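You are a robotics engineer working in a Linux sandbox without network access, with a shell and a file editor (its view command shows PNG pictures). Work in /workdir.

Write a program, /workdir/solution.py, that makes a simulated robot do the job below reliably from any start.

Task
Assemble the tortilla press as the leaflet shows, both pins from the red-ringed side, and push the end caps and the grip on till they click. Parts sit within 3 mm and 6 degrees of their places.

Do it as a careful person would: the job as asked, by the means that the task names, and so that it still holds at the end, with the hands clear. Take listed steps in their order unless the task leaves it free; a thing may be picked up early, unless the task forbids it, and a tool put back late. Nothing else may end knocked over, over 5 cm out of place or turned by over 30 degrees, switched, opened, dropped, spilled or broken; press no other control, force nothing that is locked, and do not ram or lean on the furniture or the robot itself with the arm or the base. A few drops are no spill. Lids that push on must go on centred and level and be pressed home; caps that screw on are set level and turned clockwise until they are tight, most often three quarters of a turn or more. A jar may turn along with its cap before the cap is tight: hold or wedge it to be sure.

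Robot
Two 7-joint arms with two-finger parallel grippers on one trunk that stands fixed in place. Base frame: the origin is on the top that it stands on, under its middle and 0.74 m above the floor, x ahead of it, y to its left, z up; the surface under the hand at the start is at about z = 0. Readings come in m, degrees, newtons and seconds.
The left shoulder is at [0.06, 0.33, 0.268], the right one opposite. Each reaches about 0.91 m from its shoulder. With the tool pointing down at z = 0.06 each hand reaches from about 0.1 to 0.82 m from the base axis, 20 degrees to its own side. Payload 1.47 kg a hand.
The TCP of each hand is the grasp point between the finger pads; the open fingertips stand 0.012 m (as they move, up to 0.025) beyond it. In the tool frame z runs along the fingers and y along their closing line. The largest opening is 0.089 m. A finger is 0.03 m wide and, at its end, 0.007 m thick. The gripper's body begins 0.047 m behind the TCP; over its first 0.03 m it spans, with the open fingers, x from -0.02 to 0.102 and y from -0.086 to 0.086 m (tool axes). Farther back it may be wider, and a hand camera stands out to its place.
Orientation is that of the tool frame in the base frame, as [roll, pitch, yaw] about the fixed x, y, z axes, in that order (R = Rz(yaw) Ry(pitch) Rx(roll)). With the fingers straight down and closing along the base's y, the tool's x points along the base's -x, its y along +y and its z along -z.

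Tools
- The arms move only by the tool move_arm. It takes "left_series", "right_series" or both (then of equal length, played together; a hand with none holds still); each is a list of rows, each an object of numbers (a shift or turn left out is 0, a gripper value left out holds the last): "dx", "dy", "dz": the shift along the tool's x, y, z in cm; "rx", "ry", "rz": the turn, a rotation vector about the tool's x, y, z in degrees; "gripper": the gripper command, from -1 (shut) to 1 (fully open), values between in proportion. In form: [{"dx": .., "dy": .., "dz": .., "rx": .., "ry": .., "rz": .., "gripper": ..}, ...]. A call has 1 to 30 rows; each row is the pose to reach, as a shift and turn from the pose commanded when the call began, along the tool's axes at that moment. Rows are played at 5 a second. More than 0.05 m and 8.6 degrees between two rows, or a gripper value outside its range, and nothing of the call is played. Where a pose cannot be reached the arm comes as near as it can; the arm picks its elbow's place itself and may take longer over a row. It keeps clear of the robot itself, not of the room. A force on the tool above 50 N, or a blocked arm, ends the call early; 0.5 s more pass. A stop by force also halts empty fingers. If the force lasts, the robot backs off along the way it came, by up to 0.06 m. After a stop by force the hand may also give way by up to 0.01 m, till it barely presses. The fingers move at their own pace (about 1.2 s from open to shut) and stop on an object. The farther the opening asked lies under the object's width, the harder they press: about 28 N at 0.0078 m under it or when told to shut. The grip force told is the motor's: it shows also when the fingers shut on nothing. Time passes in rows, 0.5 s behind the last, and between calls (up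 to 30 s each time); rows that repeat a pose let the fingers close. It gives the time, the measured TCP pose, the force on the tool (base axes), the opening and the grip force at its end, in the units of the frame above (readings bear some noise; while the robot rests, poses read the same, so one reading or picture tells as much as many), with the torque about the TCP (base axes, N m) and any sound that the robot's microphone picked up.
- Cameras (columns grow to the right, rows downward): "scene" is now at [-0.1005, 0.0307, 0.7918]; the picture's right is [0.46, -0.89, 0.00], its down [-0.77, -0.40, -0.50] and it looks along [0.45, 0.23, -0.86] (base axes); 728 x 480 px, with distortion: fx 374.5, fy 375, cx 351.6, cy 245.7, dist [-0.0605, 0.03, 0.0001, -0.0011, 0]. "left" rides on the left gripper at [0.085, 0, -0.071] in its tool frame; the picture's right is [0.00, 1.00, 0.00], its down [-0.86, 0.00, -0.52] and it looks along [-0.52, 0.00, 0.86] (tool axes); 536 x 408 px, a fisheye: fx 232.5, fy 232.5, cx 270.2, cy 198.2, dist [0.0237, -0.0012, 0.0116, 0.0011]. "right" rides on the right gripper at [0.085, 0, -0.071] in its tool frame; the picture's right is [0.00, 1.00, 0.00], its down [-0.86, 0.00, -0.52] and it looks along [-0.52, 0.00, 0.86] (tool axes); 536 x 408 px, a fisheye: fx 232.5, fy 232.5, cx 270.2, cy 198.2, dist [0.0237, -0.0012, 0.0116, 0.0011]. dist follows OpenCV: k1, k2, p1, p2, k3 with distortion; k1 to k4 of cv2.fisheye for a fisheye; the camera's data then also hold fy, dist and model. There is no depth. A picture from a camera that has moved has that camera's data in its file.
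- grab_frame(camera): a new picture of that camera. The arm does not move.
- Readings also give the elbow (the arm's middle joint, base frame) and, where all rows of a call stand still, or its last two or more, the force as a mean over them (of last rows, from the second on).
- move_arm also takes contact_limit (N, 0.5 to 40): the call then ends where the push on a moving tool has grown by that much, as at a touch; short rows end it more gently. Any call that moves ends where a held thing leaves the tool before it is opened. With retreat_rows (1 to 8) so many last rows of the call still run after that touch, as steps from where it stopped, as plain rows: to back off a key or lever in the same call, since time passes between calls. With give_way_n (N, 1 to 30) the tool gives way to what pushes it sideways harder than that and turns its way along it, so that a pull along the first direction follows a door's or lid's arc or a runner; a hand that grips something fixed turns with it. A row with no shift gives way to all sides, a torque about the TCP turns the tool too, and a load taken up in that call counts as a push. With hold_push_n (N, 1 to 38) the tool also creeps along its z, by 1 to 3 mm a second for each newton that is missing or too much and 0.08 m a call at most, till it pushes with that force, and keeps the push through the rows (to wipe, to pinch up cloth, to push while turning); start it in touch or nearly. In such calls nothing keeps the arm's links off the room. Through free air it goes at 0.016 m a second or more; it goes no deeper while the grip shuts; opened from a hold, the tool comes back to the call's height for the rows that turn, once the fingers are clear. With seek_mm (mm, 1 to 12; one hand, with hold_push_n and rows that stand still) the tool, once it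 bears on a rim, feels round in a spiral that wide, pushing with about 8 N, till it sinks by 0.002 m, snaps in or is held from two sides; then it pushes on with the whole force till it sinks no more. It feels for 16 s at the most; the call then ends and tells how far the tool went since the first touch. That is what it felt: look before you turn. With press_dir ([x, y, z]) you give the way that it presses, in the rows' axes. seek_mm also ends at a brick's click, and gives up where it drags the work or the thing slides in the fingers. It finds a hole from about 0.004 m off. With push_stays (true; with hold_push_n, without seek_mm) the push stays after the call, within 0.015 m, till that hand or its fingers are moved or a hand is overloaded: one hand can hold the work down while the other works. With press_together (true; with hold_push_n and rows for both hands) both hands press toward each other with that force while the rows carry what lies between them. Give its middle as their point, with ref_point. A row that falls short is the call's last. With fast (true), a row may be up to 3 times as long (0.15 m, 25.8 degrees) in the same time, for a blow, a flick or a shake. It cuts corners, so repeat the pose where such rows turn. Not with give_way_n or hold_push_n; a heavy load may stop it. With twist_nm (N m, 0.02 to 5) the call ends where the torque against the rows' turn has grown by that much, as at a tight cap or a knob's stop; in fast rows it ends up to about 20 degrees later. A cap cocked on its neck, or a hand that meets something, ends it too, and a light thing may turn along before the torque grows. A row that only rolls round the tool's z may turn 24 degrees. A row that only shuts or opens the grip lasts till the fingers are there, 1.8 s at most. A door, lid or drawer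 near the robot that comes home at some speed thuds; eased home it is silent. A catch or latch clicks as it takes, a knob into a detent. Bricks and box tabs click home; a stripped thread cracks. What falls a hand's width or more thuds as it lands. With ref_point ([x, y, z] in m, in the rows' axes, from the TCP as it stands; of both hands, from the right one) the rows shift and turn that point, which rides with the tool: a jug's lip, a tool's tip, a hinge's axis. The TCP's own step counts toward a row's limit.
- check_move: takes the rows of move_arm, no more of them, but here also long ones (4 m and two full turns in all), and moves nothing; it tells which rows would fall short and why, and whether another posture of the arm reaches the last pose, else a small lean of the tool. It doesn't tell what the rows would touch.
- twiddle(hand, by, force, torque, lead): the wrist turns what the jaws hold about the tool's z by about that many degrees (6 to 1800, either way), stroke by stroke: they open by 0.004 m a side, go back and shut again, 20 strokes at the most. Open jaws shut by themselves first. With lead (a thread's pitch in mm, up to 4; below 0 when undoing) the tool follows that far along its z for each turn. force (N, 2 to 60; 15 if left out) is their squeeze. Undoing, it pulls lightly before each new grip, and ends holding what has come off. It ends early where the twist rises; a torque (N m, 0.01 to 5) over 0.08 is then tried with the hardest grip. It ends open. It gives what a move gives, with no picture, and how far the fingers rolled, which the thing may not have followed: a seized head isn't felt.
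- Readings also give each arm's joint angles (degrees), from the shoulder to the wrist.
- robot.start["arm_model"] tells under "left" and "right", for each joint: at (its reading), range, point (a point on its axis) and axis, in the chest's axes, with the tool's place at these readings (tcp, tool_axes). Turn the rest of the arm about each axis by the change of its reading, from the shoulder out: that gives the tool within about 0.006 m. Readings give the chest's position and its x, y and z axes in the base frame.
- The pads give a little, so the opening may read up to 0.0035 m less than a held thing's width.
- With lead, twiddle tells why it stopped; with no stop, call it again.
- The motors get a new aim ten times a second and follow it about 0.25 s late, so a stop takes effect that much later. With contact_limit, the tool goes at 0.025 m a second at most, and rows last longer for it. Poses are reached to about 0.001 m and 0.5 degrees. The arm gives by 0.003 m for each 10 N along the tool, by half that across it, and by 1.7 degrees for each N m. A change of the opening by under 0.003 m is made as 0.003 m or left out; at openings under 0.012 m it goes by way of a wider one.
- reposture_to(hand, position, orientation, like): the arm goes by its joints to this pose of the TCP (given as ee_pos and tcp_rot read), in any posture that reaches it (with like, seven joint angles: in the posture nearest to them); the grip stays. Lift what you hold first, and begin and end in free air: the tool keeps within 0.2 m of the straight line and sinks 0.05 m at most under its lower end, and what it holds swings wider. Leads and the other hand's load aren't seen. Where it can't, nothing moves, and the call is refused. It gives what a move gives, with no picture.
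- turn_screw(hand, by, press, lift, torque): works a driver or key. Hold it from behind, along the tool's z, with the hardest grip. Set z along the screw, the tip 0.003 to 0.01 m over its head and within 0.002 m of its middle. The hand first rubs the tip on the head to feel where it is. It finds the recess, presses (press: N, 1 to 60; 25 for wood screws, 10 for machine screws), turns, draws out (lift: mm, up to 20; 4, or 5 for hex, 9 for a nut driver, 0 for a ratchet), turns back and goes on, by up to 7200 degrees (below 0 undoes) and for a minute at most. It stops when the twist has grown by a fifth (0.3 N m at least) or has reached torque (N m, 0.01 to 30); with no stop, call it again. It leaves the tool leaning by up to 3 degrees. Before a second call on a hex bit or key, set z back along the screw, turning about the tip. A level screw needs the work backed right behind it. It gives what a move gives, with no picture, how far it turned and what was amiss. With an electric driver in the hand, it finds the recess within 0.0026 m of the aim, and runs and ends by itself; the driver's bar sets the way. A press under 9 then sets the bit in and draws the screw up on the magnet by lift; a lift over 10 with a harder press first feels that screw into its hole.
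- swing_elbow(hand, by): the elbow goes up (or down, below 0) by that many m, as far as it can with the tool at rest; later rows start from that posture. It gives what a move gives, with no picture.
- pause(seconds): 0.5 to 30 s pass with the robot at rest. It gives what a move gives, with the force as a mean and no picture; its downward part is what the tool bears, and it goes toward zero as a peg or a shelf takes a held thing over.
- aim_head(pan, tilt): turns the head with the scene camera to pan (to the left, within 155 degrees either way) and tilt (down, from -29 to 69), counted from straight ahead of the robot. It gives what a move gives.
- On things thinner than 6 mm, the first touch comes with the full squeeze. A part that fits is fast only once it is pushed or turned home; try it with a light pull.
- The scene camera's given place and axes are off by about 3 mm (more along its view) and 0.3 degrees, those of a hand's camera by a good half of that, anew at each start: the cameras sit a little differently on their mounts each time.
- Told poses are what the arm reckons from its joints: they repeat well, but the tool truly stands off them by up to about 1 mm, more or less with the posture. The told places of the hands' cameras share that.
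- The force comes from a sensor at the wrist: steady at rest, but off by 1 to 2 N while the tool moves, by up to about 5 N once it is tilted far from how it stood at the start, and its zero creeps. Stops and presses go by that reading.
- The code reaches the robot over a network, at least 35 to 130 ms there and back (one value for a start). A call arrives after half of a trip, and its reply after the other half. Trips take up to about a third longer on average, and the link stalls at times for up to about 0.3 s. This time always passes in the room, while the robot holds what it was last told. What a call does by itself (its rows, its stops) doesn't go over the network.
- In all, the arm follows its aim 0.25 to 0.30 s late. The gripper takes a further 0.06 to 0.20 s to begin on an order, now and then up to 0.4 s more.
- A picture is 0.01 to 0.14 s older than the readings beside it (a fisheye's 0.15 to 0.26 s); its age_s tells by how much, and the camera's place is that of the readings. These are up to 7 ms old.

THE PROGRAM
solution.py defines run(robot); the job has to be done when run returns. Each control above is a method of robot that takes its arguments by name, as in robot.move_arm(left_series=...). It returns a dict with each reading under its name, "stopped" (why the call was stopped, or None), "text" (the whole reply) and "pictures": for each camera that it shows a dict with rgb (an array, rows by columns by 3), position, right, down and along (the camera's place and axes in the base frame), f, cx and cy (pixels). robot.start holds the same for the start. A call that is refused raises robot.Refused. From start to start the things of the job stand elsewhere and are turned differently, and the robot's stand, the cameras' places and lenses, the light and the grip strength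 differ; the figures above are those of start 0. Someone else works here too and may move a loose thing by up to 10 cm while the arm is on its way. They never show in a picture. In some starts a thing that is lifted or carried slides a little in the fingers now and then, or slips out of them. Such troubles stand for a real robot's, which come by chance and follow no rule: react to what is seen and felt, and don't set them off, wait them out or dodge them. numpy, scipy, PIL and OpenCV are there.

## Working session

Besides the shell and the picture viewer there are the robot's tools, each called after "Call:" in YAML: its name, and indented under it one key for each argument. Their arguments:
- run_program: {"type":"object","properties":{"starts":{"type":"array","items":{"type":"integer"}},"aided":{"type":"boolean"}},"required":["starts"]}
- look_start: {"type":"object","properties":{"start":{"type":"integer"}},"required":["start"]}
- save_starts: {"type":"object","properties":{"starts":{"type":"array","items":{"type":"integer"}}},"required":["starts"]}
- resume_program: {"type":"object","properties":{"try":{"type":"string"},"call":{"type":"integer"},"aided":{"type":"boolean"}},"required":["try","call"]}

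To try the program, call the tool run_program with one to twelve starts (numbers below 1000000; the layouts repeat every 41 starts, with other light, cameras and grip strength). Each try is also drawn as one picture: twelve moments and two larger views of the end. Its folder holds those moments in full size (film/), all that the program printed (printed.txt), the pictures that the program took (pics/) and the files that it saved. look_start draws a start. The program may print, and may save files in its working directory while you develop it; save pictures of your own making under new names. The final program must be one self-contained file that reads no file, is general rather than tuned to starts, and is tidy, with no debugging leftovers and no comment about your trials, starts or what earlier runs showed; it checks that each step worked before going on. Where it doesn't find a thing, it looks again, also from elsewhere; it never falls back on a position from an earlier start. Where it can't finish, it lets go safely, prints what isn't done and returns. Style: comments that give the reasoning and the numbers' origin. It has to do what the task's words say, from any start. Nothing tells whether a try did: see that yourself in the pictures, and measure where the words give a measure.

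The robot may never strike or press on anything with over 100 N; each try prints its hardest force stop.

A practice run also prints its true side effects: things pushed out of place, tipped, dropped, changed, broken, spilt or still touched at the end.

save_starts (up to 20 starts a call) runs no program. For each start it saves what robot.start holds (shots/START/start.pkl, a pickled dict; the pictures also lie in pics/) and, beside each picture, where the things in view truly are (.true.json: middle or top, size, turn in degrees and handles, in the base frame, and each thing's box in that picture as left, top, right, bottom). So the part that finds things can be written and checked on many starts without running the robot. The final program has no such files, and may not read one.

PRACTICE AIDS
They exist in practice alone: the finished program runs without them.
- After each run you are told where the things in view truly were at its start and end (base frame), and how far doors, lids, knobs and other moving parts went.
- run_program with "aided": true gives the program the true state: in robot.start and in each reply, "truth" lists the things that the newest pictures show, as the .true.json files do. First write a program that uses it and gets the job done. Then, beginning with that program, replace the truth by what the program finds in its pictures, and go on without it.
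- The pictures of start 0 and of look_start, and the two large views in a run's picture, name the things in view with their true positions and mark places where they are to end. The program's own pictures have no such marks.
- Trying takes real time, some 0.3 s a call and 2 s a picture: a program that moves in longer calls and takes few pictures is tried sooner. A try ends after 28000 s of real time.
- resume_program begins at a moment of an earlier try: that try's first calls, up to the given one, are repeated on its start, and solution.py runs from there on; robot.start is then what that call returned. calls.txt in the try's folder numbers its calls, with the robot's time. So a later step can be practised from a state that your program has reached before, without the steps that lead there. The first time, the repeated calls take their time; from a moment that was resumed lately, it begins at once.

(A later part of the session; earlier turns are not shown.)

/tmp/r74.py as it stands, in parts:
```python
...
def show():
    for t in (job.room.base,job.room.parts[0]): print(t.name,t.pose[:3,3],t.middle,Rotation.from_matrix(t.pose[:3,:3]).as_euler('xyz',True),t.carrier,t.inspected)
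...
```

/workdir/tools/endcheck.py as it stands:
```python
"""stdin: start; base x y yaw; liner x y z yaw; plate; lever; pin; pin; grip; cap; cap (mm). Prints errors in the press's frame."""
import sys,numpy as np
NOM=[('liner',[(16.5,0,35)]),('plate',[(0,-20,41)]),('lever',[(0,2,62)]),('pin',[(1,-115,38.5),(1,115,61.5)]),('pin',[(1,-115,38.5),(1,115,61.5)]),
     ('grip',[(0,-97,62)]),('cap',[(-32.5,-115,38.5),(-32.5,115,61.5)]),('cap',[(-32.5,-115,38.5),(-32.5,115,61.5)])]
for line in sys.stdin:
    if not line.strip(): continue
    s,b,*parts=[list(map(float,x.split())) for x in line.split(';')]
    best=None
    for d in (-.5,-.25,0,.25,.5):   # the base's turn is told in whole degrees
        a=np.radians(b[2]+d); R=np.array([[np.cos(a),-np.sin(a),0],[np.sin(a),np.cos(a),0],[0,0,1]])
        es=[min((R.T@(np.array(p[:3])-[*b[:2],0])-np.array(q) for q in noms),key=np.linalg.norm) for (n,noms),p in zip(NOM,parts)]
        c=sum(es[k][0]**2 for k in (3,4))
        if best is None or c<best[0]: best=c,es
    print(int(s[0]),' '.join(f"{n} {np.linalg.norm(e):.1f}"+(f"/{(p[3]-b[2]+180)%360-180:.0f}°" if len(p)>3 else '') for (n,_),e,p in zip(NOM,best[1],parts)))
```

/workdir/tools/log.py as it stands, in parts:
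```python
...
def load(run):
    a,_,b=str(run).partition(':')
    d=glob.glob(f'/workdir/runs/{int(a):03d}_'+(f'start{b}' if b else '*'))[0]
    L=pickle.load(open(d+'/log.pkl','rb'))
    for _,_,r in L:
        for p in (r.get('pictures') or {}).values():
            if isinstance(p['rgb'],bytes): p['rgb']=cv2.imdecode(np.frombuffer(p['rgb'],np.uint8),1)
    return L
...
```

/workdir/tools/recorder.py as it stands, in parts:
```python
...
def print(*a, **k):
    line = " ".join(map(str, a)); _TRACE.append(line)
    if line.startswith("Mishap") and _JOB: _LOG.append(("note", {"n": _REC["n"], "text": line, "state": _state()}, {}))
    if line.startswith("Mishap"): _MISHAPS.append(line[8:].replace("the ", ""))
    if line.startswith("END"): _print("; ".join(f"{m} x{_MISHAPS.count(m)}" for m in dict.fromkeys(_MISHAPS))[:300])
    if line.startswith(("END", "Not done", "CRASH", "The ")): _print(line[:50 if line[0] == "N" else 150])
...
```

Call:
run_program:
  starts: [286,287,288,289,290,291,292,293,294,295,296,297]
  aided: false

```text
start 286: the program ran to its end; ended at 498 s after 308 calls; force stops 0; side effects: none; picture: runs/039_start286/film.png
truly, at the start (base frame, m): tortilla press base middle [0.331, -0.061, 0.036], turned 90.0 degrees; press liner middle [0.414, -0.268, 0.011], turned -179.0 degrees; pressing plate middle [0.446, 0.169, 0.013], turned -79.0 degrees; press lever middle [0.379, 0.322, 0.008], turned -89.0 degrees; press pin middle [0.369, -0.409, 0.02], turned -15.0 degrees; press pin middle [0.426, -0.424, 0.02], turned 165.0 degrees; lever grip middle [0.499, 0.382, 0.011], turned -80.0 degrees; end cap middle [0.214, -0.328, 0.01], turned -85.0 degrees; end cap middle [0.2, -0.412, 0.01], turned -126.0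 degrees; leaflet middle [0.684, -0.05, 0.133], turned -90.0 degrees; pin rest middle [0.399, -0.41, 0.011], turned -105.0 degrees
truly, at the end (base frame, m): tortilla press base middle [0.329, -0.063, 0.036], turned 90.0 degrees; press liner middle [0.329, -0.047, 0.035], turned 90.0 degrees; pressing plate middle [0.349, -0.063, 0.041], turned 90.0 degrees; press lever middle [0.327, -0.062, 0.062], turned 90.0 degrees; press pin middle [0.444, -0.061, 0.038], turned -180.0 degrees; press pin middle [0.214, -0.061, 0.062], turned 0.0 degrees; lever grip middle [0.426, -0.061, 0.062], turned 90.0 degrees; end cap middle [0.444, -0.095, 0.038], turned 0.0 degrees; end cap middle [0.214, -0.095, 0.062], turned 179.0 degrees; pin rest middle [0.399, -0.41, 0.011], turned -105.0 degrees; leaflet middle [0.684, -0.05, 0.133], turned -90.0 degrees
truly, parts that move: stove front left knob turns from 180 (shut) to 0 (open) degrees: 180 at the start, 180 to 180 on the way, 180 at the end
Done: the press is assembled.

start 287: the program ran to its end; ended at 416 s after 261 calls; force stops 0; side effects: none; picture: runs/039_start287/film.png
truly, at the start (base frame, m): tortilla press base middle [0.356, 0.252, 0.036], turned -88.0 degrees; press liner middle [0.331, 0.042, 0.011], turned -176.0 degrees; pressing plate middle [0.391, 0.467, 0.013], turned -179.0 degrees; press lever middle [0.352, 0.607, 0.008], turned -90.0 degrees; press pin middle [0.525, -0.005, 0.02], turned -11.0 degrees; press pin middle [0.583, -0.016, 0.02], turned 169.0 degrees; lever grip middle [0.416, 0.666, 0.011], turned -70.0 degrees; end cap middle [0.393, -0.125, 0.01], turned -118.0 degrees; end cap middle [0.185, -0.05, 0.01], turned -69.0 degrees; pin rest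 middle [0.555, -0.004, 0.011], turned -101.0 degrees; leaflet middle [0.645, 0.292, 0.133], turned -92.0 degrees
truly, at the end (base frame, m): tortilla press base middle [0.359, 0.252, 0.036], turned -89.0 degrees; press liner middle [0.359, 0.236, 0.035], turned -89.0 degrees; pressing plate middle [0.339, 0.252, 0.041], turned -89.0 degrees; press lever middle [0.361, 0.252, 0.062], turned -89.0 degrees; press pin middle [0.474, 0.254, 0.061], turned 1.0 degrees; press pin middle [0.244, 0.248, 0.038], turned -179.0 degrees; lever grip middle [0.262, 0.25, 0.062], turned -89.0 degrees; end cap middle [0.243, 0.282, 0.038], turned 1.0 degrees; end cap middle [0.473, 0.288, 0.061], turned -179.0 degrees; leaflet middle [0.645, 0.292, 0.133], turned -92.0 degrees; pin rest middle [0.555, -0.004, 0.011], turned -100.0 degrees
truly, parts that move: stove front left knob turns from 180 (shut) to 0 (open) degrees: 180 at the start, 180 to 180 on the way, 180 at the end
Mishap: the lever slipped out of the fingers
Done: the press is assembled.

start 288: the program ran to its end; ended at 602 s after 391 calls; force stops 0; side effects: none; picture: runs/039_start288/film.png
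truly, at the start (base frame, m): tortilla press base middle [0.396, -0.132, 0.036], turned -43.0 degrees; press liner middle [0.529, -0.263, 0.011], turned -135.0 degrees; pressing plate middle [0.168, -0.044, 0.013], turned -42.0 degrees; press lever middle [0.146, 0.127, 0.008], turned -50.0 degrees; press pin middle [0.631, -0.353, 0.02], turned 30.0 degrees; press pin middle [0.683, -0.323, 0.02], turned -150.0 degrees; lever grip middle [0.053, 0.19, 0.011], turned -27.0 degrees; end cap middle [0.414, -0.424, 0.01], turned -79.0 degrees; end cap middle [0.614, -0.477, 0.01], turned -32.0 degrees; leaflet middle [0.573, 0.087, 0.133], turned -42.0 degrees; pin rest middle [0.654, -0.332, 0.011], turned -60.0 degrees
truly, at the end (base frame, m): tortilla press base middle [0.398, -0.129, 0.036], turned -44.0 degrees; press liner middle [0.408, -0.14, 0.035], turned -44.0 degrees; pressing plate middle [0.384, -0.144, 0.041], turned -44.0 degrees; press lever middle [0.399, -0.128, 0.062], turned -44.0 degrees; press pin middle [0.478, -0.047, 0.062], turned 46.0 degrees; press pin middle [0.319, -0.213, 0.038], turned -134.0 degrees; lever grip middle [0.33, -0.199, 0.062], turned -44.0 degrees; end cap middle [0.295, -0.19, 0.038], turned 46.0 degrees; end cap middle [0.454, -0.024, 0.062], turned -134.0 degrees; leaflet middle [0.573, 0.087, 0.133], turned -42.0 degrees; pin rest middle [0.655, -0.332, 0.011], turned -61.0 degrees
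truly, parts that move: stove front left knob turns from 180 (shut) to 0 (open) degrees: 180 at the start, 180 to 180 on the way, 180 at the end
Done: the press is assembled.

start 289: the program ran to its end; ended at 390 s after 247 calls; force stops 0; side effects: none; picture: runs/039_start289/film.png
truly, at the start (base frame, m): tortilla press base middle [0.376, -0.168, 0.036], turned -89.0 degrees; press liner middle [0.369, -0.363, 0.011], turned 177.0 degrees; pressing plate middle [0.434, 0.072, 0.013], turned -98.0 degrees; press lever middle [0.506, 0.208, 0.008], turned -92.0 degrees; press pin middle [0.425, -0.505, 0.02], turned -34.0 degrees; press pin middle [0.473, -0.538, 0.02], turned 146.0 degrees; lever grip middle [0.322, 0.216, 0.011], turned -75.0 degrees; end cap middle [0.205, -0.358, 0.01], turned -59.0 degrees; end cap middle [0.221, -0.502, 0.01], turned -80.0 degrees; pin rest middle [0.453, -0.516, 0.011], turned -124.0 degrees; leaflet middle [0.664, -0.151, 0.133], turned -91.0 degrees
truly, at the end (base frame, m): tortilla press base middle [0.379, -0.168, 0.036], turned -89.0 degrees; press liner middle [0.379, -0.184, 0.035], turned -89.0 degrees; pressing plate middle [0.359, -0.168, 0.041], turned -89.0 degrees; press lever middle [0.381, -0.168, 0.062], turned -89.0 degrees; press pin middle [0.494, -0.168, 0.062], turned -1.0 degrees; press pin middle [0.264, -0.171, 0.039], turned -179.0 degrees; lever grip middle [0.282, -0.17, 0.062], turned -89.0 degrees; end cap middle [0.264, -0.138, 0.039], turned 0.0 degrees; end cap middle [0.494, -0.134, 0.062], turned -171.0 degrees; pin rest middle [0.453, -0.516, 0.011], turned -124.0 degrees; leaflet middle [0.664, -0.151, 0.133], turned -91.0 degrees
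truly, parts that move: stove front left knob turns from 180 (shut) to 0 (open) degrees: 180 at the start, 180 to 180 on the way, 180 at the end
Done: the press is assembled.

start 290: the program ran to its end; ended at 555 s after 322 calls; force stops 0; side effects: none; picture: runs/039_start290/film.png
truly, at the start (base frame, m): tortilla press base middle [0.308, -0.265, 0.036], turned -91.0 degrees; press liner middle [0.306, -0.454, 0.011], turned 180.0 degrees; pressing plate middle [0.245, -0.045, 0.013], turned 78.0 degrees; press lever middle [0.244, 0.103, 0.008], turned -82.0 degrees; press pin middle [0.321, -0.622, 0.02], turned 12.0 degrees; press pin middle [0.379, -0.61, 0.02], turned -168.0 degrees; lever grip middle [0.387, 0.162, 0.011], turned -98.0 degrees; end cap middle [0.171, -0.605, 0.01], turned -88.0 degrees; end cap middle [0.112, -0.623, 0.01], turned -107.0 degrees; leaflet middle [0.566, -0.113, 0.133], turned -90.0 degrees; stove front left knob middle [0.086, -0.985, 0.117], turned to 180.0 degrees (shut 180.0, open 0.0); pin rest middle [0.349, -0.61, 0.011], turned -78.0 degrees
truly, at the end (base frame, m): tortilla press base middle [0.316, -0.092, 0.036], turned -103.0 degrees; press liner middle [0.312, -0.108, 0.035], turned -103.0 degrees; pressing plate middle [0.296, -0.087, 0.041], turned -103.0 degrees; press lever middle [0.317, -0.092, 0.062], turned -103.0 degrees; press pin middle [0.428, -0.119, 0.062], turned -14.0 degrees; press pin middle [0.204, -0.068, 0.039], turned 167.0 degrees; lever grip middle [0.221, -0.07, 0.062], turned -103.0 degrees; end cap middle [0.211, -0.035, 0.039], turned -13.0 degrees; end cap middle [0.435, -0.086, 0.062], turned 174.0 degrees; leaflet middle [0.566, -0.113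, 0.133], turned -90.0 degrees; pin rest middle [0.348, -0.61, 0.011], turned -78.0 degrees
truly, parts that move: stove front left knob turns from 180 (shut) to 0 (open) degrees: 180 at the start, 180 to 180 on the way, 180 at the end
Mishap: the base wasn't where it had been
Done: the press is assembled.

start 291: the program ran to its end; ended at 523 s after 315 calls; force stops 0; side effects: none; picture: runs/039_start291/film.png
truly, at the start (base frame, m): tortilla press base middle [0.269, 0.233, 0.036], turned -88.0 degrees; press liner middle [0.289, 0.04, 0.011], turned -180.0 degrees; pressing plate middle [0.235, 0.46, 0.013], turned -79.0 degrees; press lever middle [0.331, 0.606, 0.008], turned -95.0 degrees; press pin middle [0.326, -0.155, 0.02], turned 3.0 degrees; press pin middle [0.384, -0.152, 0.02], turned -177.0 degrees; lever grip middle [0.292, 0.709, 0.011], turned -107.0 degrees; end cap middle [0.294, -0.083, 0.01], turned -111.0 degrees; end cap middle [0.23, -0.15, 0.01], turned -91.0 degrees; leaflet middle [0.555, 0.183, 0.133], turned -88.0 degrees; pin rest middle [0.355, -0.147, 0.011], turned -87.0 degrees
truly, at the end (base frame, m): tortilla press base middle [0.273, 0.16, 0.036], turned -60.0 degrees; press liner middle [0.28, 0.147, 0.035], turned -59.0 degrees; pressing plate middle [0.255, 0.15, 0.041], turned -60.0 degrees; press lever middle [0.274, 0.159, 0.062], turned -59.0 degrees; press pin middle [0.373, 0.216, 0.062], turned 29.0 degrees; press pin middle [0.174, 0.101, 0.039], turned -150.0 degrees; lever grip middle [0.188, 0.109, 0.062], turned -59.0 degrees; end cap middle [0.355, 0.245, 0.062], turned -126.0 degrees; end cap middle [0.157, 0.13, 0.039], turned 30.0 degrees; pin rest middle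 [0.355, -0.147, 0.011], turned -88.0 degrees; leaflet middle [0.555, 0.183, 0.133], turned -88.0 degrees
truly, parts that move: stove front left knob turns from 180 (shut) to 0 (open) degrees: 180 at the start, 180 to 180 on the way, 180 at the end
Done: the press is assembled.

start 292: the program ran to its end; ended at 397 s after 251 calls; force stops 0; side effects: none; picture: runs/039_start292/film.png
truly, at the start (base frame, m): tortilla press base middle [0.385, -0.253, 0.036], turned -91.0 degrees; press liner middle [0.406, -0.452, 0.011], turned -180.0 degrees; pressing plate middle [0.357, -0.057, 0.013], turned 90.0 degrees; press lever middle [0.336, 0.068, 0.008], turned -86.0 degrees; press pin middle [0.381, -0.653, 0.02], turned -22.0 degrees; press pin middle [0.435, -0.674, 0.02], turned 159.0 degrees; lever grip middle [0.498, 0.175, 0.011], turned -126.0 degrees; end cap middle [0.192, -0.489, 0.01], turned -80.0 degrees; end cap middle [0.242, -0.606, 0.01], turned -90.0 degrees; leaflet middle [0.639, -0.151, 0.133], turned -90.0 degrees; stove front left knob middle [0.186, -0.985, 0.117], turned to 180.0 degrees (shut 180.0, open 0.0)
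truly, at the end (base frame, m): tortilla press base middle [0.388, -0.253, 0.036], turned -90.0 degrees; press liner middle [0.387, -0.269, 0.035], turned -90.0 degrees; pressing plate middle [0.368, -0.253, 0.041], turned -91.0 degrees; press lever middle [0.389, -0.253, 0.062], turned -91.0 degrees; press pin middle [0.503, -0.255, 0.061], turned 0.0 degrees; press pin middle [0.272, -0.253, 0.038], turned 180.0 degrees; lever grip middle [0.29, -0.252, 0.062], turned -91.0 degrees; end cap middle [0.503, -0.221, 0.062], turned 180.0 degrees; end cap middle [0.273, -0.22, 0.038], turned 180.0 degrees; leaflet middle [0.639, -0.151, 0.133], turned -90.0 degrees; pin rest middle [0.411, -0.657, 0.011], turned -112.0 degrees
truly, parts that move: stove front left knob turns from 180 (shut) to 0 (open) degrees: 180 at the start, 180 to 180 on the way, 180 at the end
Done: the press is assembled.

start 293: the program ran to its end; ended at 507 s after 307 calls; force stops 0; side effects: none; picture: runs/039_start293/film.png
truly, at the start (base frame, m): tortilla press base middle [0.276, -0.256, 0.036], turned -89.0 degrees; press liner middle [0.263, -0.457, 0.011], turned 175.0 degrees; pressing plate middle [0.208, -0.042, 0.013], turned 180.0 degrees; press lever middle [0.302, 0.101, 0.008], turned -93.0 degrees; press pin middle [0.318, -0.599, 0.02], turned -5.0 degrees; press pin middle [0.377, -0.604, 0.02], turned 175.0 degrees; lever grip middle [0.396, 0.185, 0.011], turned -64.0 degrees; end cap middle [0.235, -0.576, 0.01], turned -85.0 degrees; end cap middle [0.088, -0.576, 0.01], turned -122.0 degrees; leaflet middle [0.553, -0.217, 0.133], turned -96.0 degrees; stove front left knob middle [0.086, -0.985, 0.117], turned to 180.0 degrees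 (shut 180.0, open 0.0); pin rest middle [0.348, -0.595, 0.011], turned -95.0 degrees
truly, at the end (base frame, m): tortilla press base middle [0.313, -0.101, 0.036], turned -87.0 degrees; press liner middle [0.314, -0.118, 0.035], turned -87.0 degrees; pressing plate middle [0.293, -0.102, 0.041], turned -87.0 degrees; press lever middle [0.315, -0.101, 0.062], turned -87.0 degrees; press pin middle [0.429, -0.097, 0.062], turned 0.0 degrees; press pin middle [0.199, -0.108, 0.038], turned -177.0 degrees; lever grip middle [0.217, -0.106, 0.062], turned -87.0 degrees; end cap middle [0.427, -0.063, 0.062], turned -7.0 degrees; end cap middle [0.197, -0.074, 0.038], turned 3.0 degrees; leaflet middle [0.553, -0.217, 0.133], turned -96.0 degrees; pin rest middle [0.348, -0.595, 0.011], turned -95.0 degrees
truly, parts that move: stove front left knob turns from 180 (shut) to 0 (open) degrees: 180 at the start, 180 to 180 on the way, 180 at the end
Done: the press is assembled.

start 294: the program ran to its end; ended at 502 s after 295 calls; force stops 0; side effects: none; picture: runs/039_start294/film.png
truly, at the start (base frame, m): tortilla press base middle [0.296, 0.242, 0.036], turned -92.0 degrees; press liner middle [0.26, 0.046, 0.011], turned -179.0 degrees; pressing plate middle [0.346, 0.467, 0.013], turned -101.0 degrees; press lever middle [0.339, 0.609, 0.008], turned -94.0 degrees; press pin middle [0.326, -0.123, 0.02], turned -23.0 degrees; press pin middle [0.38, -0.146, 0.02], turned 157.0 degrees; lever grip middle [0.164, 0.553, 0.011], turned -103.0 degrees; end cap middle [0.11, -0.022, 0.01], turned -53.0 degrees; end cap middle [0.198, -0.13, 0.01], turned -54.0 degrees; leaflet middle [0.584, 0.25, 0.133], turned -90.0 degrees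; pin rest middle [0.356, -0.128, 0.011], turned -113.0 degrees
truly, at the end (base frame, m): tortilla press base middle [0.301, 0.125, 0.036], turned -79.0 degrees; press liner middle [0.304, 0.11, 0.035], turned -78.0 degrees; pressing plate middle [0.281, 0.121, 0.041], turned -79.0 degrees; press lever middle [0.302, 0.125, 0.062], turned -78.0 degrees; press pin middle [0.414, 0.147, 0.062], turned 10.0 degrees; press pin middle [0.189, 0.101, 0.039], turned -168.0 degrees; lever grip middle [0.205, 0.105, 0.062], turned -78.0 degrees; end cap middle [0.407, 0.18, 0.062], turned -69.0 degrees; end cap middle [0.182, 0.134, 0.039], turned 11.0 degrees; leaflet middle [0.584, 0.25, 0.133], turned -90.0 degrees; pin rest middle [0.355, -0.128, 0.011], turned -113.0 degrees
truly, parts that move: stove front left knob turns from 180 (shut) to 0 (open) degrees: 180 at the start, 180 to 180 on the way, 180 at the end
Done: the press is assembled.

start 295: the program ran to its end; ended at 457 s after 281 calls; force stops 0; side effects: none; picture: runs/039_start295/film.png
truly, at the start (base frame, m): tortilla press base middle [0.404, -0.164, 0.036], turned -94.0 degrees; press liner middle [0.325, -0.366, 0.011], turned 177.0 degrees; pressing plate middle [0.431, 0.057, 0.013], turned -79.0 degrees; press lever middle [0.306, 0.213, 0.008], turned -97.0 degrees; press pin middle [0.465, -0.552, 0.02], turned 8.0 degrees; press pin middle [0.523, -0.544, 0.02], turned -172.0 degrees; lever grip middle [0.398, 0.275, 0.011], turned -67.0 degrees; end cap middle [0.185, -0.436, 0.01], turned -72.0 degrees; end cap middle [0.38, -0.568, 0.01], turned -110.0 degrees; pin rest middle [0.493, -0.541, 0.011], turned -82.0 degrees; leaflet middle [0.67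, -0.129, 0.133], turned -88.0 degrees
truly, at the end (base frame, m): tortilla press base middle [0.409, -0.164, 0.036], turned -94.0 degrees; press liner middle [0.409, -0.18, 0.035], turned -94.0 degrees; pressing plate middle [0.389, -0.163, 0.041], turned -94.0 degrees; press lever middle [0.411, -0.164, 0.062], turned -94.0 degrees; press pin middle [0.294, -0.157, 0.038], turned -4.0 degrees; press pin middle [0.524, -0.173, 0.061], turned 176.0 degrees; lever grip middle [0.312, -0.157, 0.062], turned -94.0 degrees; end cap middle [0.526, -0.14, 0.061], turned -4.0 degrees; end cap middle [0.297, -0.124, 0.038], turned -3.0 degrees; leaflet middle [0.67, -0.129, 0.133], turned -88.0 degrees; pin rest middle [0.493, -0.541, 0.011], turned -83.0 degrees
truly, parts that move: stove front left knob turns from 180 (shut) to 0 (open) degrees: 180 at the start, 180 to 180 on the way, 180 at the end
Done: the press is assembled.

start 296: the program ran to its end; ended at 553 s after 323 calls; force stops 0; side effects: none; picture: runs/039_start296/film.png
truly, at the start (base frame, m): tortilla press base middle [0.278, -0.253, 0.036], turned -84.0 degrees; press liner middle [0.324, -0.471, 0.011], turned -180.0 degrees; pressing plate middle [0.189, -0.036, 0.013], turned -90.0 degrees; press lever middle [0.275, 0.12, 0.008], turned -93.0 degrees; press pin middle [0.399, -0.649, 0.02], turned 22.0 degrees; press pin middle [0.453, -0.627, 0.02], turned -158.0 degrees; lever grip middle [0.251, 0.183, 0.011], turned -59.0 degrees; end cap middle [0.173, -0.602, 0.01], turned -69.0 degrees; end cap middle [0.238, -0.659, 0.01], turned -103.0 degrees; leaflet middle [0.549, -0.241, 0.133], turned -94.0 degrees; stove front left knob middle [0.086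, -0.985, 0.117], turned to 180.0 degrees (shut 180.0, open 0.0)
truly, at the end (base frame, m): tortilla press base middle [0.318, -0.097, 0.036], turned -96.0 degrees; press liner middle [0.316, -0.114, 0.035], turned -96.0 degrees; pressing plate middle [0.298, -0.095, 0.041], turned -96.0 degrees; press lever middle [0.318, -0.097, 0.062], turned -96.0 degrees; press pin middle [0.203, -0.085, 0.038], turned -6.0 degrees; press pin middle [0.432, -0.111, 0.062], turned 176.0 degrees; lever grip middle [0.22, -0.086, 0.062], turned -96.0 degrees; end cap middle [0.435, -0.078, 0.062], turned -178.0 degrees; end cap middle [0.207, -0.052, 0.038], turned 174.0 degrees; leaflet middle [0.549, -0.241, 0.133], turned -94.0 degrees; pin rest middle [0.424, -0.632, 0.011], turned -68.0 degrees
truly, parts that move: stove front left knob turns from 180 (shut) to 0 (open) degrees: 180 at the start, 180 to 180 on the way, 180 at the end
Mishap: the fingers met something on their way down to the plate
Mishap: the plate slipped out of the fingers
Done: the press is assembled.

start 297: the program ran to its end; ended at 579 s after 344 calls; force stops 0; side effects: none; picture: runs/039_start297/film.png
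truly, at the start (base frame, m): tortilla press base middle [0.315, 0.247, 0.036], turned -89.0 degrees; press liner middle [0.327, 0.042, 0.011], turned 179.0 degrees; pressing plate middle [0.257, 0.474, 0.013], turned -91.0 degrees; press lever middle [0.332, 0.608, 0.008], turned -83.0 degrees; press pin middle [0.414, -0.124, 0.02], turned 1.0 degrees; press pin middle [0.472, -0.123, 0.02], turned -179.0 degrees; lever grip middle [0.366, 0.694, 0.011], turned -111.0 degrees; end cap middle [0.136, 0.06, 0.01], turned -108.0 degrees; end cap middle [0.285, -0.187, 0.01], turned -124.0 degrees; leaflet middle [0.573, 0.249, 0.133], turned -92.0 degrees; pin rest middle [0.443, -0.117, 0.011], turned -89.0 degrees
truly, at the end (base frame, m): tortilla press base middle [0.284, 0.168, 0.036], turned -58.0 degrees; press liner middle [0.293, 0.154, 0.035], turned -58.0 degrees; pressing plate middle [0.267, 0.157, 0.041], turned -58.0 degrees; press lever middle [0.285, 0.169, 0.062], turned -58.0 degrees; press pin middle [0.187, 0.106, 0.039], turned 32.0 degrees; press pin middle [0.382, 0.227, 0.061], turned -148.0 degrees; lever grip middle [0.201, 0.116, 0.062], turned -58.0 degrees; end cap middle [0.365, 0.256, 0.061], turned -150.0 degrees; end cap middle [0.169, 0.135, 0.039], turned 32.0 degrees; pin rest middle [0.443, -0.117, 0.011], turned -89.0 degrees; leaflet middle [0.573, 0.249, 0.133], turned -92.0 degrees
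truly, parts that move: stove front left knob turns from 180 (shut) to 0 (open) degrees: 180 at the start, 180 to 180 on the way, 180 at the end
Mishap: the lever slipped out of the fingers
Done: the press is assembled.
```

```bash
cd /workdir && python3 tools/endcheck.py <<'EOF'
286; 329 -63 90; 329 -47 35 90; 349 -63 41 90; 327 -62 62 90; 444 -61 38; 214 -61 62; 426 -61 62 90; 444 -95 38; 214 -95 62
287; 359 252 -89; 359 236 35 -89; 339 252 41 -89; 361 252 62 -89; 474 254 61; 244 248 38; 262 250 62 -89; 243 282 38; 473 288 61
288; 398 -129 -44; 408 -140 35 -44; 384 -144 41 -44; 399 -128 62 -44; 478 -47 62; 319 -213 38; 330 -199 62 -44; 295 -190 38; 454 -24 62
289; 379 -168 -89; 379 -184 35 -89; 359 -168 41 -89; 381 -168 62 -89; 494 -168 62; 264 -171 39; 282 -170 62 -89; 264 -138 39; 494 -134 62
290; 316 -92 -103; 312 -108 35 -103; 296 -87 41 -103; 317 -92 62 -103; 428 -119 62; 204 -68 39; 221 -70 62 -103; 211 -35 39; 435 -86 62
291; 273 160 -60; 280 147 35 -59; 255 150 41 -60; 274 159 62 -59; 373 216 62; 174 101 39; 188 109 62 -59; 355 245 62; 157 130 39
292; 388 -253 -90; 387 -269 35 -90; 368 -253 41 -91; 389 -253 62 -91; 503 -255 61; 272 -253 38; 290 -252 62 -91; 503 -221 62; 273 -220 38
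293; 313 -101 -87; 314 -118 35 -87; 293 -102 41 -87; 315 -101 62 -87; 429 -97 62; 199 -108 38; 217 -106 62 -87; 427 -63 62; 197 -74 38
294; 301 125 -79; 304 110 35 -78; 281 121 41 -79; 302 125 62 -78; 414 147 62; 189 101 39; 205 105 62 -78; 407 180 62; 182 134 39
295; 409 -164 -94; 409 -180 35 -94; 389 -163 41 -94; 411 -164 62 -94; 294 -157 38; 524 -173 61; 312 -157 62 -94; 526 -140 61; 297 -124 38
296; 318 -97 -96; 316 -114 35 -96; 298 -95 41 -96; 318 -97 62 -96; 203 -85 38; 432 -111 62; 220 -86 62 -96; 435 -78 62; 207 -52 38
297; 284 168 -58; 293 154 35 -58; 267 157 41 -58; 285 169 62 -58; 187 106 39; 382 227 61; 201 116 62 -58; 365 256 61; 169 135 39
EOF
ls runs/039_start296/pics | tr '\n' ' ' | sed 's/[0-9]*_[a-z]*.json //g' | cut -c1-900; sed -n 20,70p runs/039_start296/calls.txt | cut -c1-60 | tr '\n' ';'
```

```text
286 liner 0.5/0° plate 0.0/0° lever 1.0/0° pin 1.1 pin 1.1 grip 2.0/0° cap 0.7 cap 0.7
287 liner 0.7/0° plate 0.5/0° lever 0.1/0° pin 0.5 pin 0.5 grip 0.5/0° cap 0.7 cap 0.7
288 liner 2.0/0° plate 0.6/0° lever 0.6/0° pin 0.7 pin 0.6 grip 0.9/0° cap 0.6 cap 0.7
289 liner 0.5/0° plate 0.3/0° lever 0.0/0° pin 0.7 pin 0.7 grip 0.7/0° cap 1.2 cap 0.7
290 liner 0.4/0° plate 0.8/0° lever 1.0/0° pin 0.8 pin 0.7 grip 0.7/0° cap 0.5 cap 0.7
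291 liner 1.8/1° plate 0.7/0° lever 2.1/1° pin 0.8 pin 0.8 grip 2.7/1° cap 1.6 cap 0.8
292 liner 1.0/0° plate 0.2/-1° lever 1.0/-1° pin 0.5 pin 1.1 grip 1.0/-1° cap 0.8 cap 0.8
293 liner 0.6/0° plate 0.0/0° lever 0.1/0° pin 1.3 pin 1.1 grip 1.0/0° cap 0.9 cap 0.7
294 liner 1.2/1° plate 0.4/0° lever 1.0/1° pin 0.5 pin 0.7 grip 1.2/1° cap 0.6 cap 0.5
295 liner 1.2/0° plate 0.4/0° lever 0.1/0° pin 0.5 pin 0.6 grip 0.3/0° cap 0.6 cap 0.8
296 liner 0.6/0° plate 0.3/0° lever 2.0/0° pin 0.8 pin 0.5 grip 1.6/0° cap 1.1 cap 0.7
297 liner 0.3/0° plate 0.5/0° lever 0.7/0° pin 0.9 pin 0.9 grip 1.1/0° cap 0.6 cap 0.5
000_left.png 000_right.png 000_scene.png 001_left.png 002_right.png 004_scene.png 006_scene.png 008_scene.png 013_right.png 017_left.png 021_left.png 026_right.png 040_right.png 043_right.png 049_right.png 054_left.png 060_left.png 062_left.png 066_left.png 068_right.png 072_left.png 083_left.png 085_left.png 091_left.png 101_right.png 106_left.png 111_right.png 113_right.png 115_right.png 118_right.png 120_right.png 124_right.png 128_right.png 135_left.png 147_left.png 152_left.png 161_left.png 164_left.png 171_left.png 173_left.png 179_left.png 182_right.png 196_right.png 198_right.png 205_right.png 211_right.png 221_right.png 223_right.png 226_right.png 229_right.png 233_right.png 242_left.png 252_left.png 254_left.png 260_left.png 265_right.png 275_right.png 277_right.png 284_right.png 290_right.png 299_right.png 301_right.png 305_right.png 308_right.png 316_right.png 329_right.png 3
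20 41.2 s move_arm;21 43.2 s move_arm;22 43.2 s grab_frame;23 46.3 s move_arm;24 48.1 s move_arm;25 48.9 s move_arm;26 50.2 s move_arm;27 52.0 s move_arm;28 53.6 s move_arm;29 55.5 s move_arm;30 56.7 s swing_elbow;31 58.5 s move_arm;32 60.2 s move_arm;33 60.3 s grab_frame;34 63.7 s move_arm;35 63.7 s grab_frame;36 65.1 s move_arm;37 67.1 s move_arm;38 68.3 s move_arm;39 69.6 s move_arm;40 69.7 s grab_frame;41 71.9 s move_arm;42 73.9 s move_arm;43 75.9 s move_arm;44 75.9 s grab_frame;45 79.0 s move_arm;46 80.6 s move_arm;47 81.6 s move_arm;48 83.2 s move_arm;49 83.3 s grab_frame;50 85.2 s move_arm;51 85.3 s grab_frame;52 88.1 s move_arm;53 89.4 s move_arm;54 89.5 s grab_frame;55 91.8 s move_arm;56 92.0 s grab_frame;57 97.4 s move_arm;58 98.8 s move_arm;59 98.9 s grab_frame;60 102.1 s move_arm;61 103.5 s move_arm;62 104.2 s move_arm;63 105.6 s move_arm;64 107.4 s move_arm;65 108.7 s move_arm;66 110.5 s move_arm;67 112.2 s move_arm;68 112.2 s grab_frame;69 114.7 s move_arm;70 114.7 s grab_frame;
```

View /workdir/runs/039_start296/film.png

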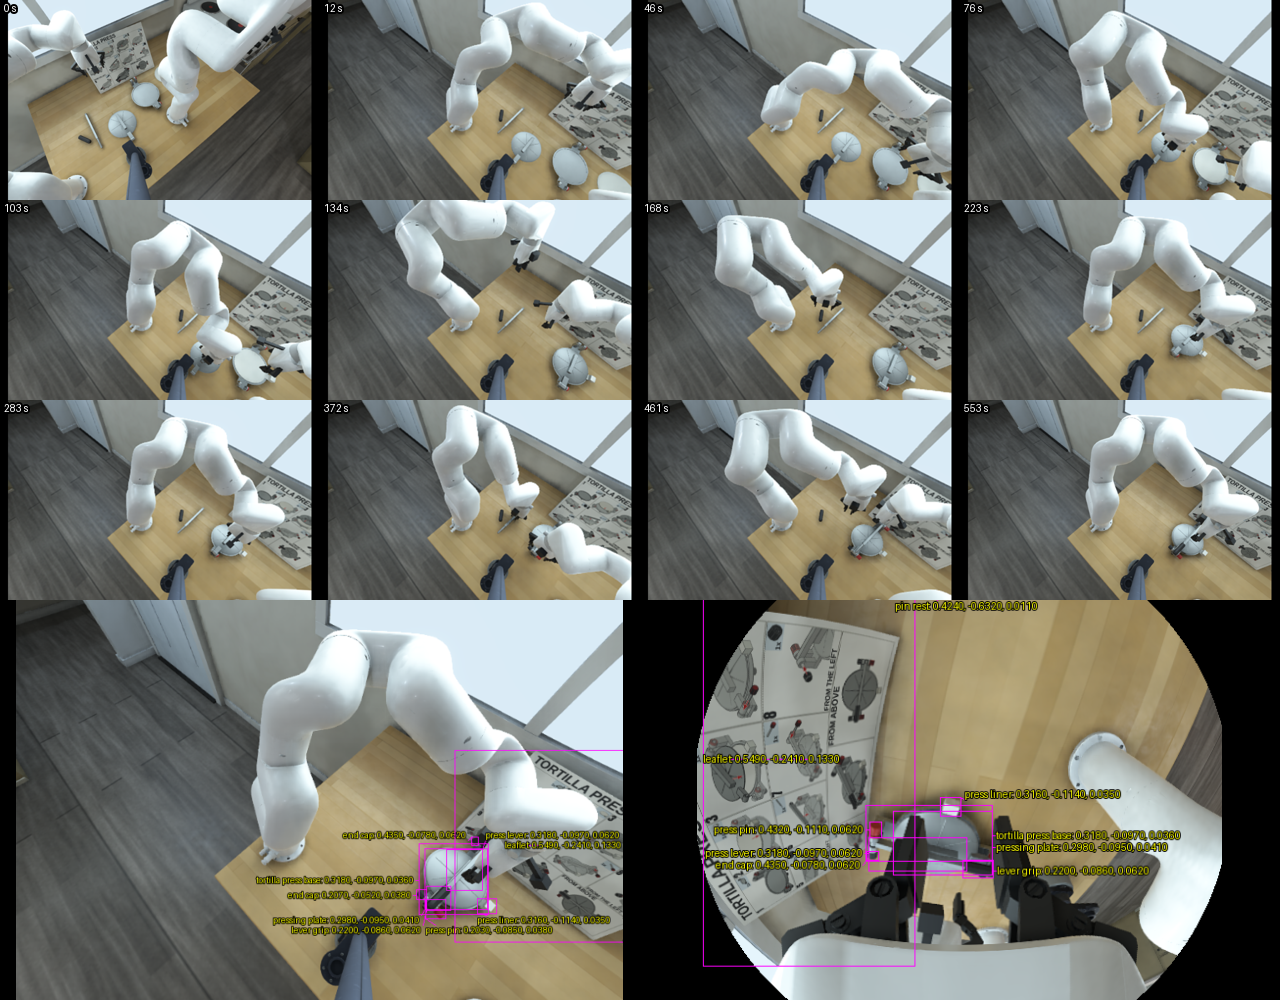

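```bash
cd /workdir && python3 -c "
from PIL import Image
fs=['054_left','060_left','062_left','066_left']
ims=[Image.open(f'runs/039_start296/pics/{f}.png') for f in fs]
W=Image.new('RGB',(536*2,408*2))
for k,i in enumerate(ims): W.paste(i,(536*(k%2),408*(k//2)))
W.save('/tmp/show.png')
import json
for f in fs: print(f,json.load(open(f'runs/039_start296/pics/{f}.json'))['position'])
"
```

```text
054_left [0.2849, -0.035, 0.1524]
060_left [0.2672, -0.0365, 0.2135]
062_left [0.2225, -0.0655, 0.213]
066_left [0.3594, 0.1635, 0.2267]
```

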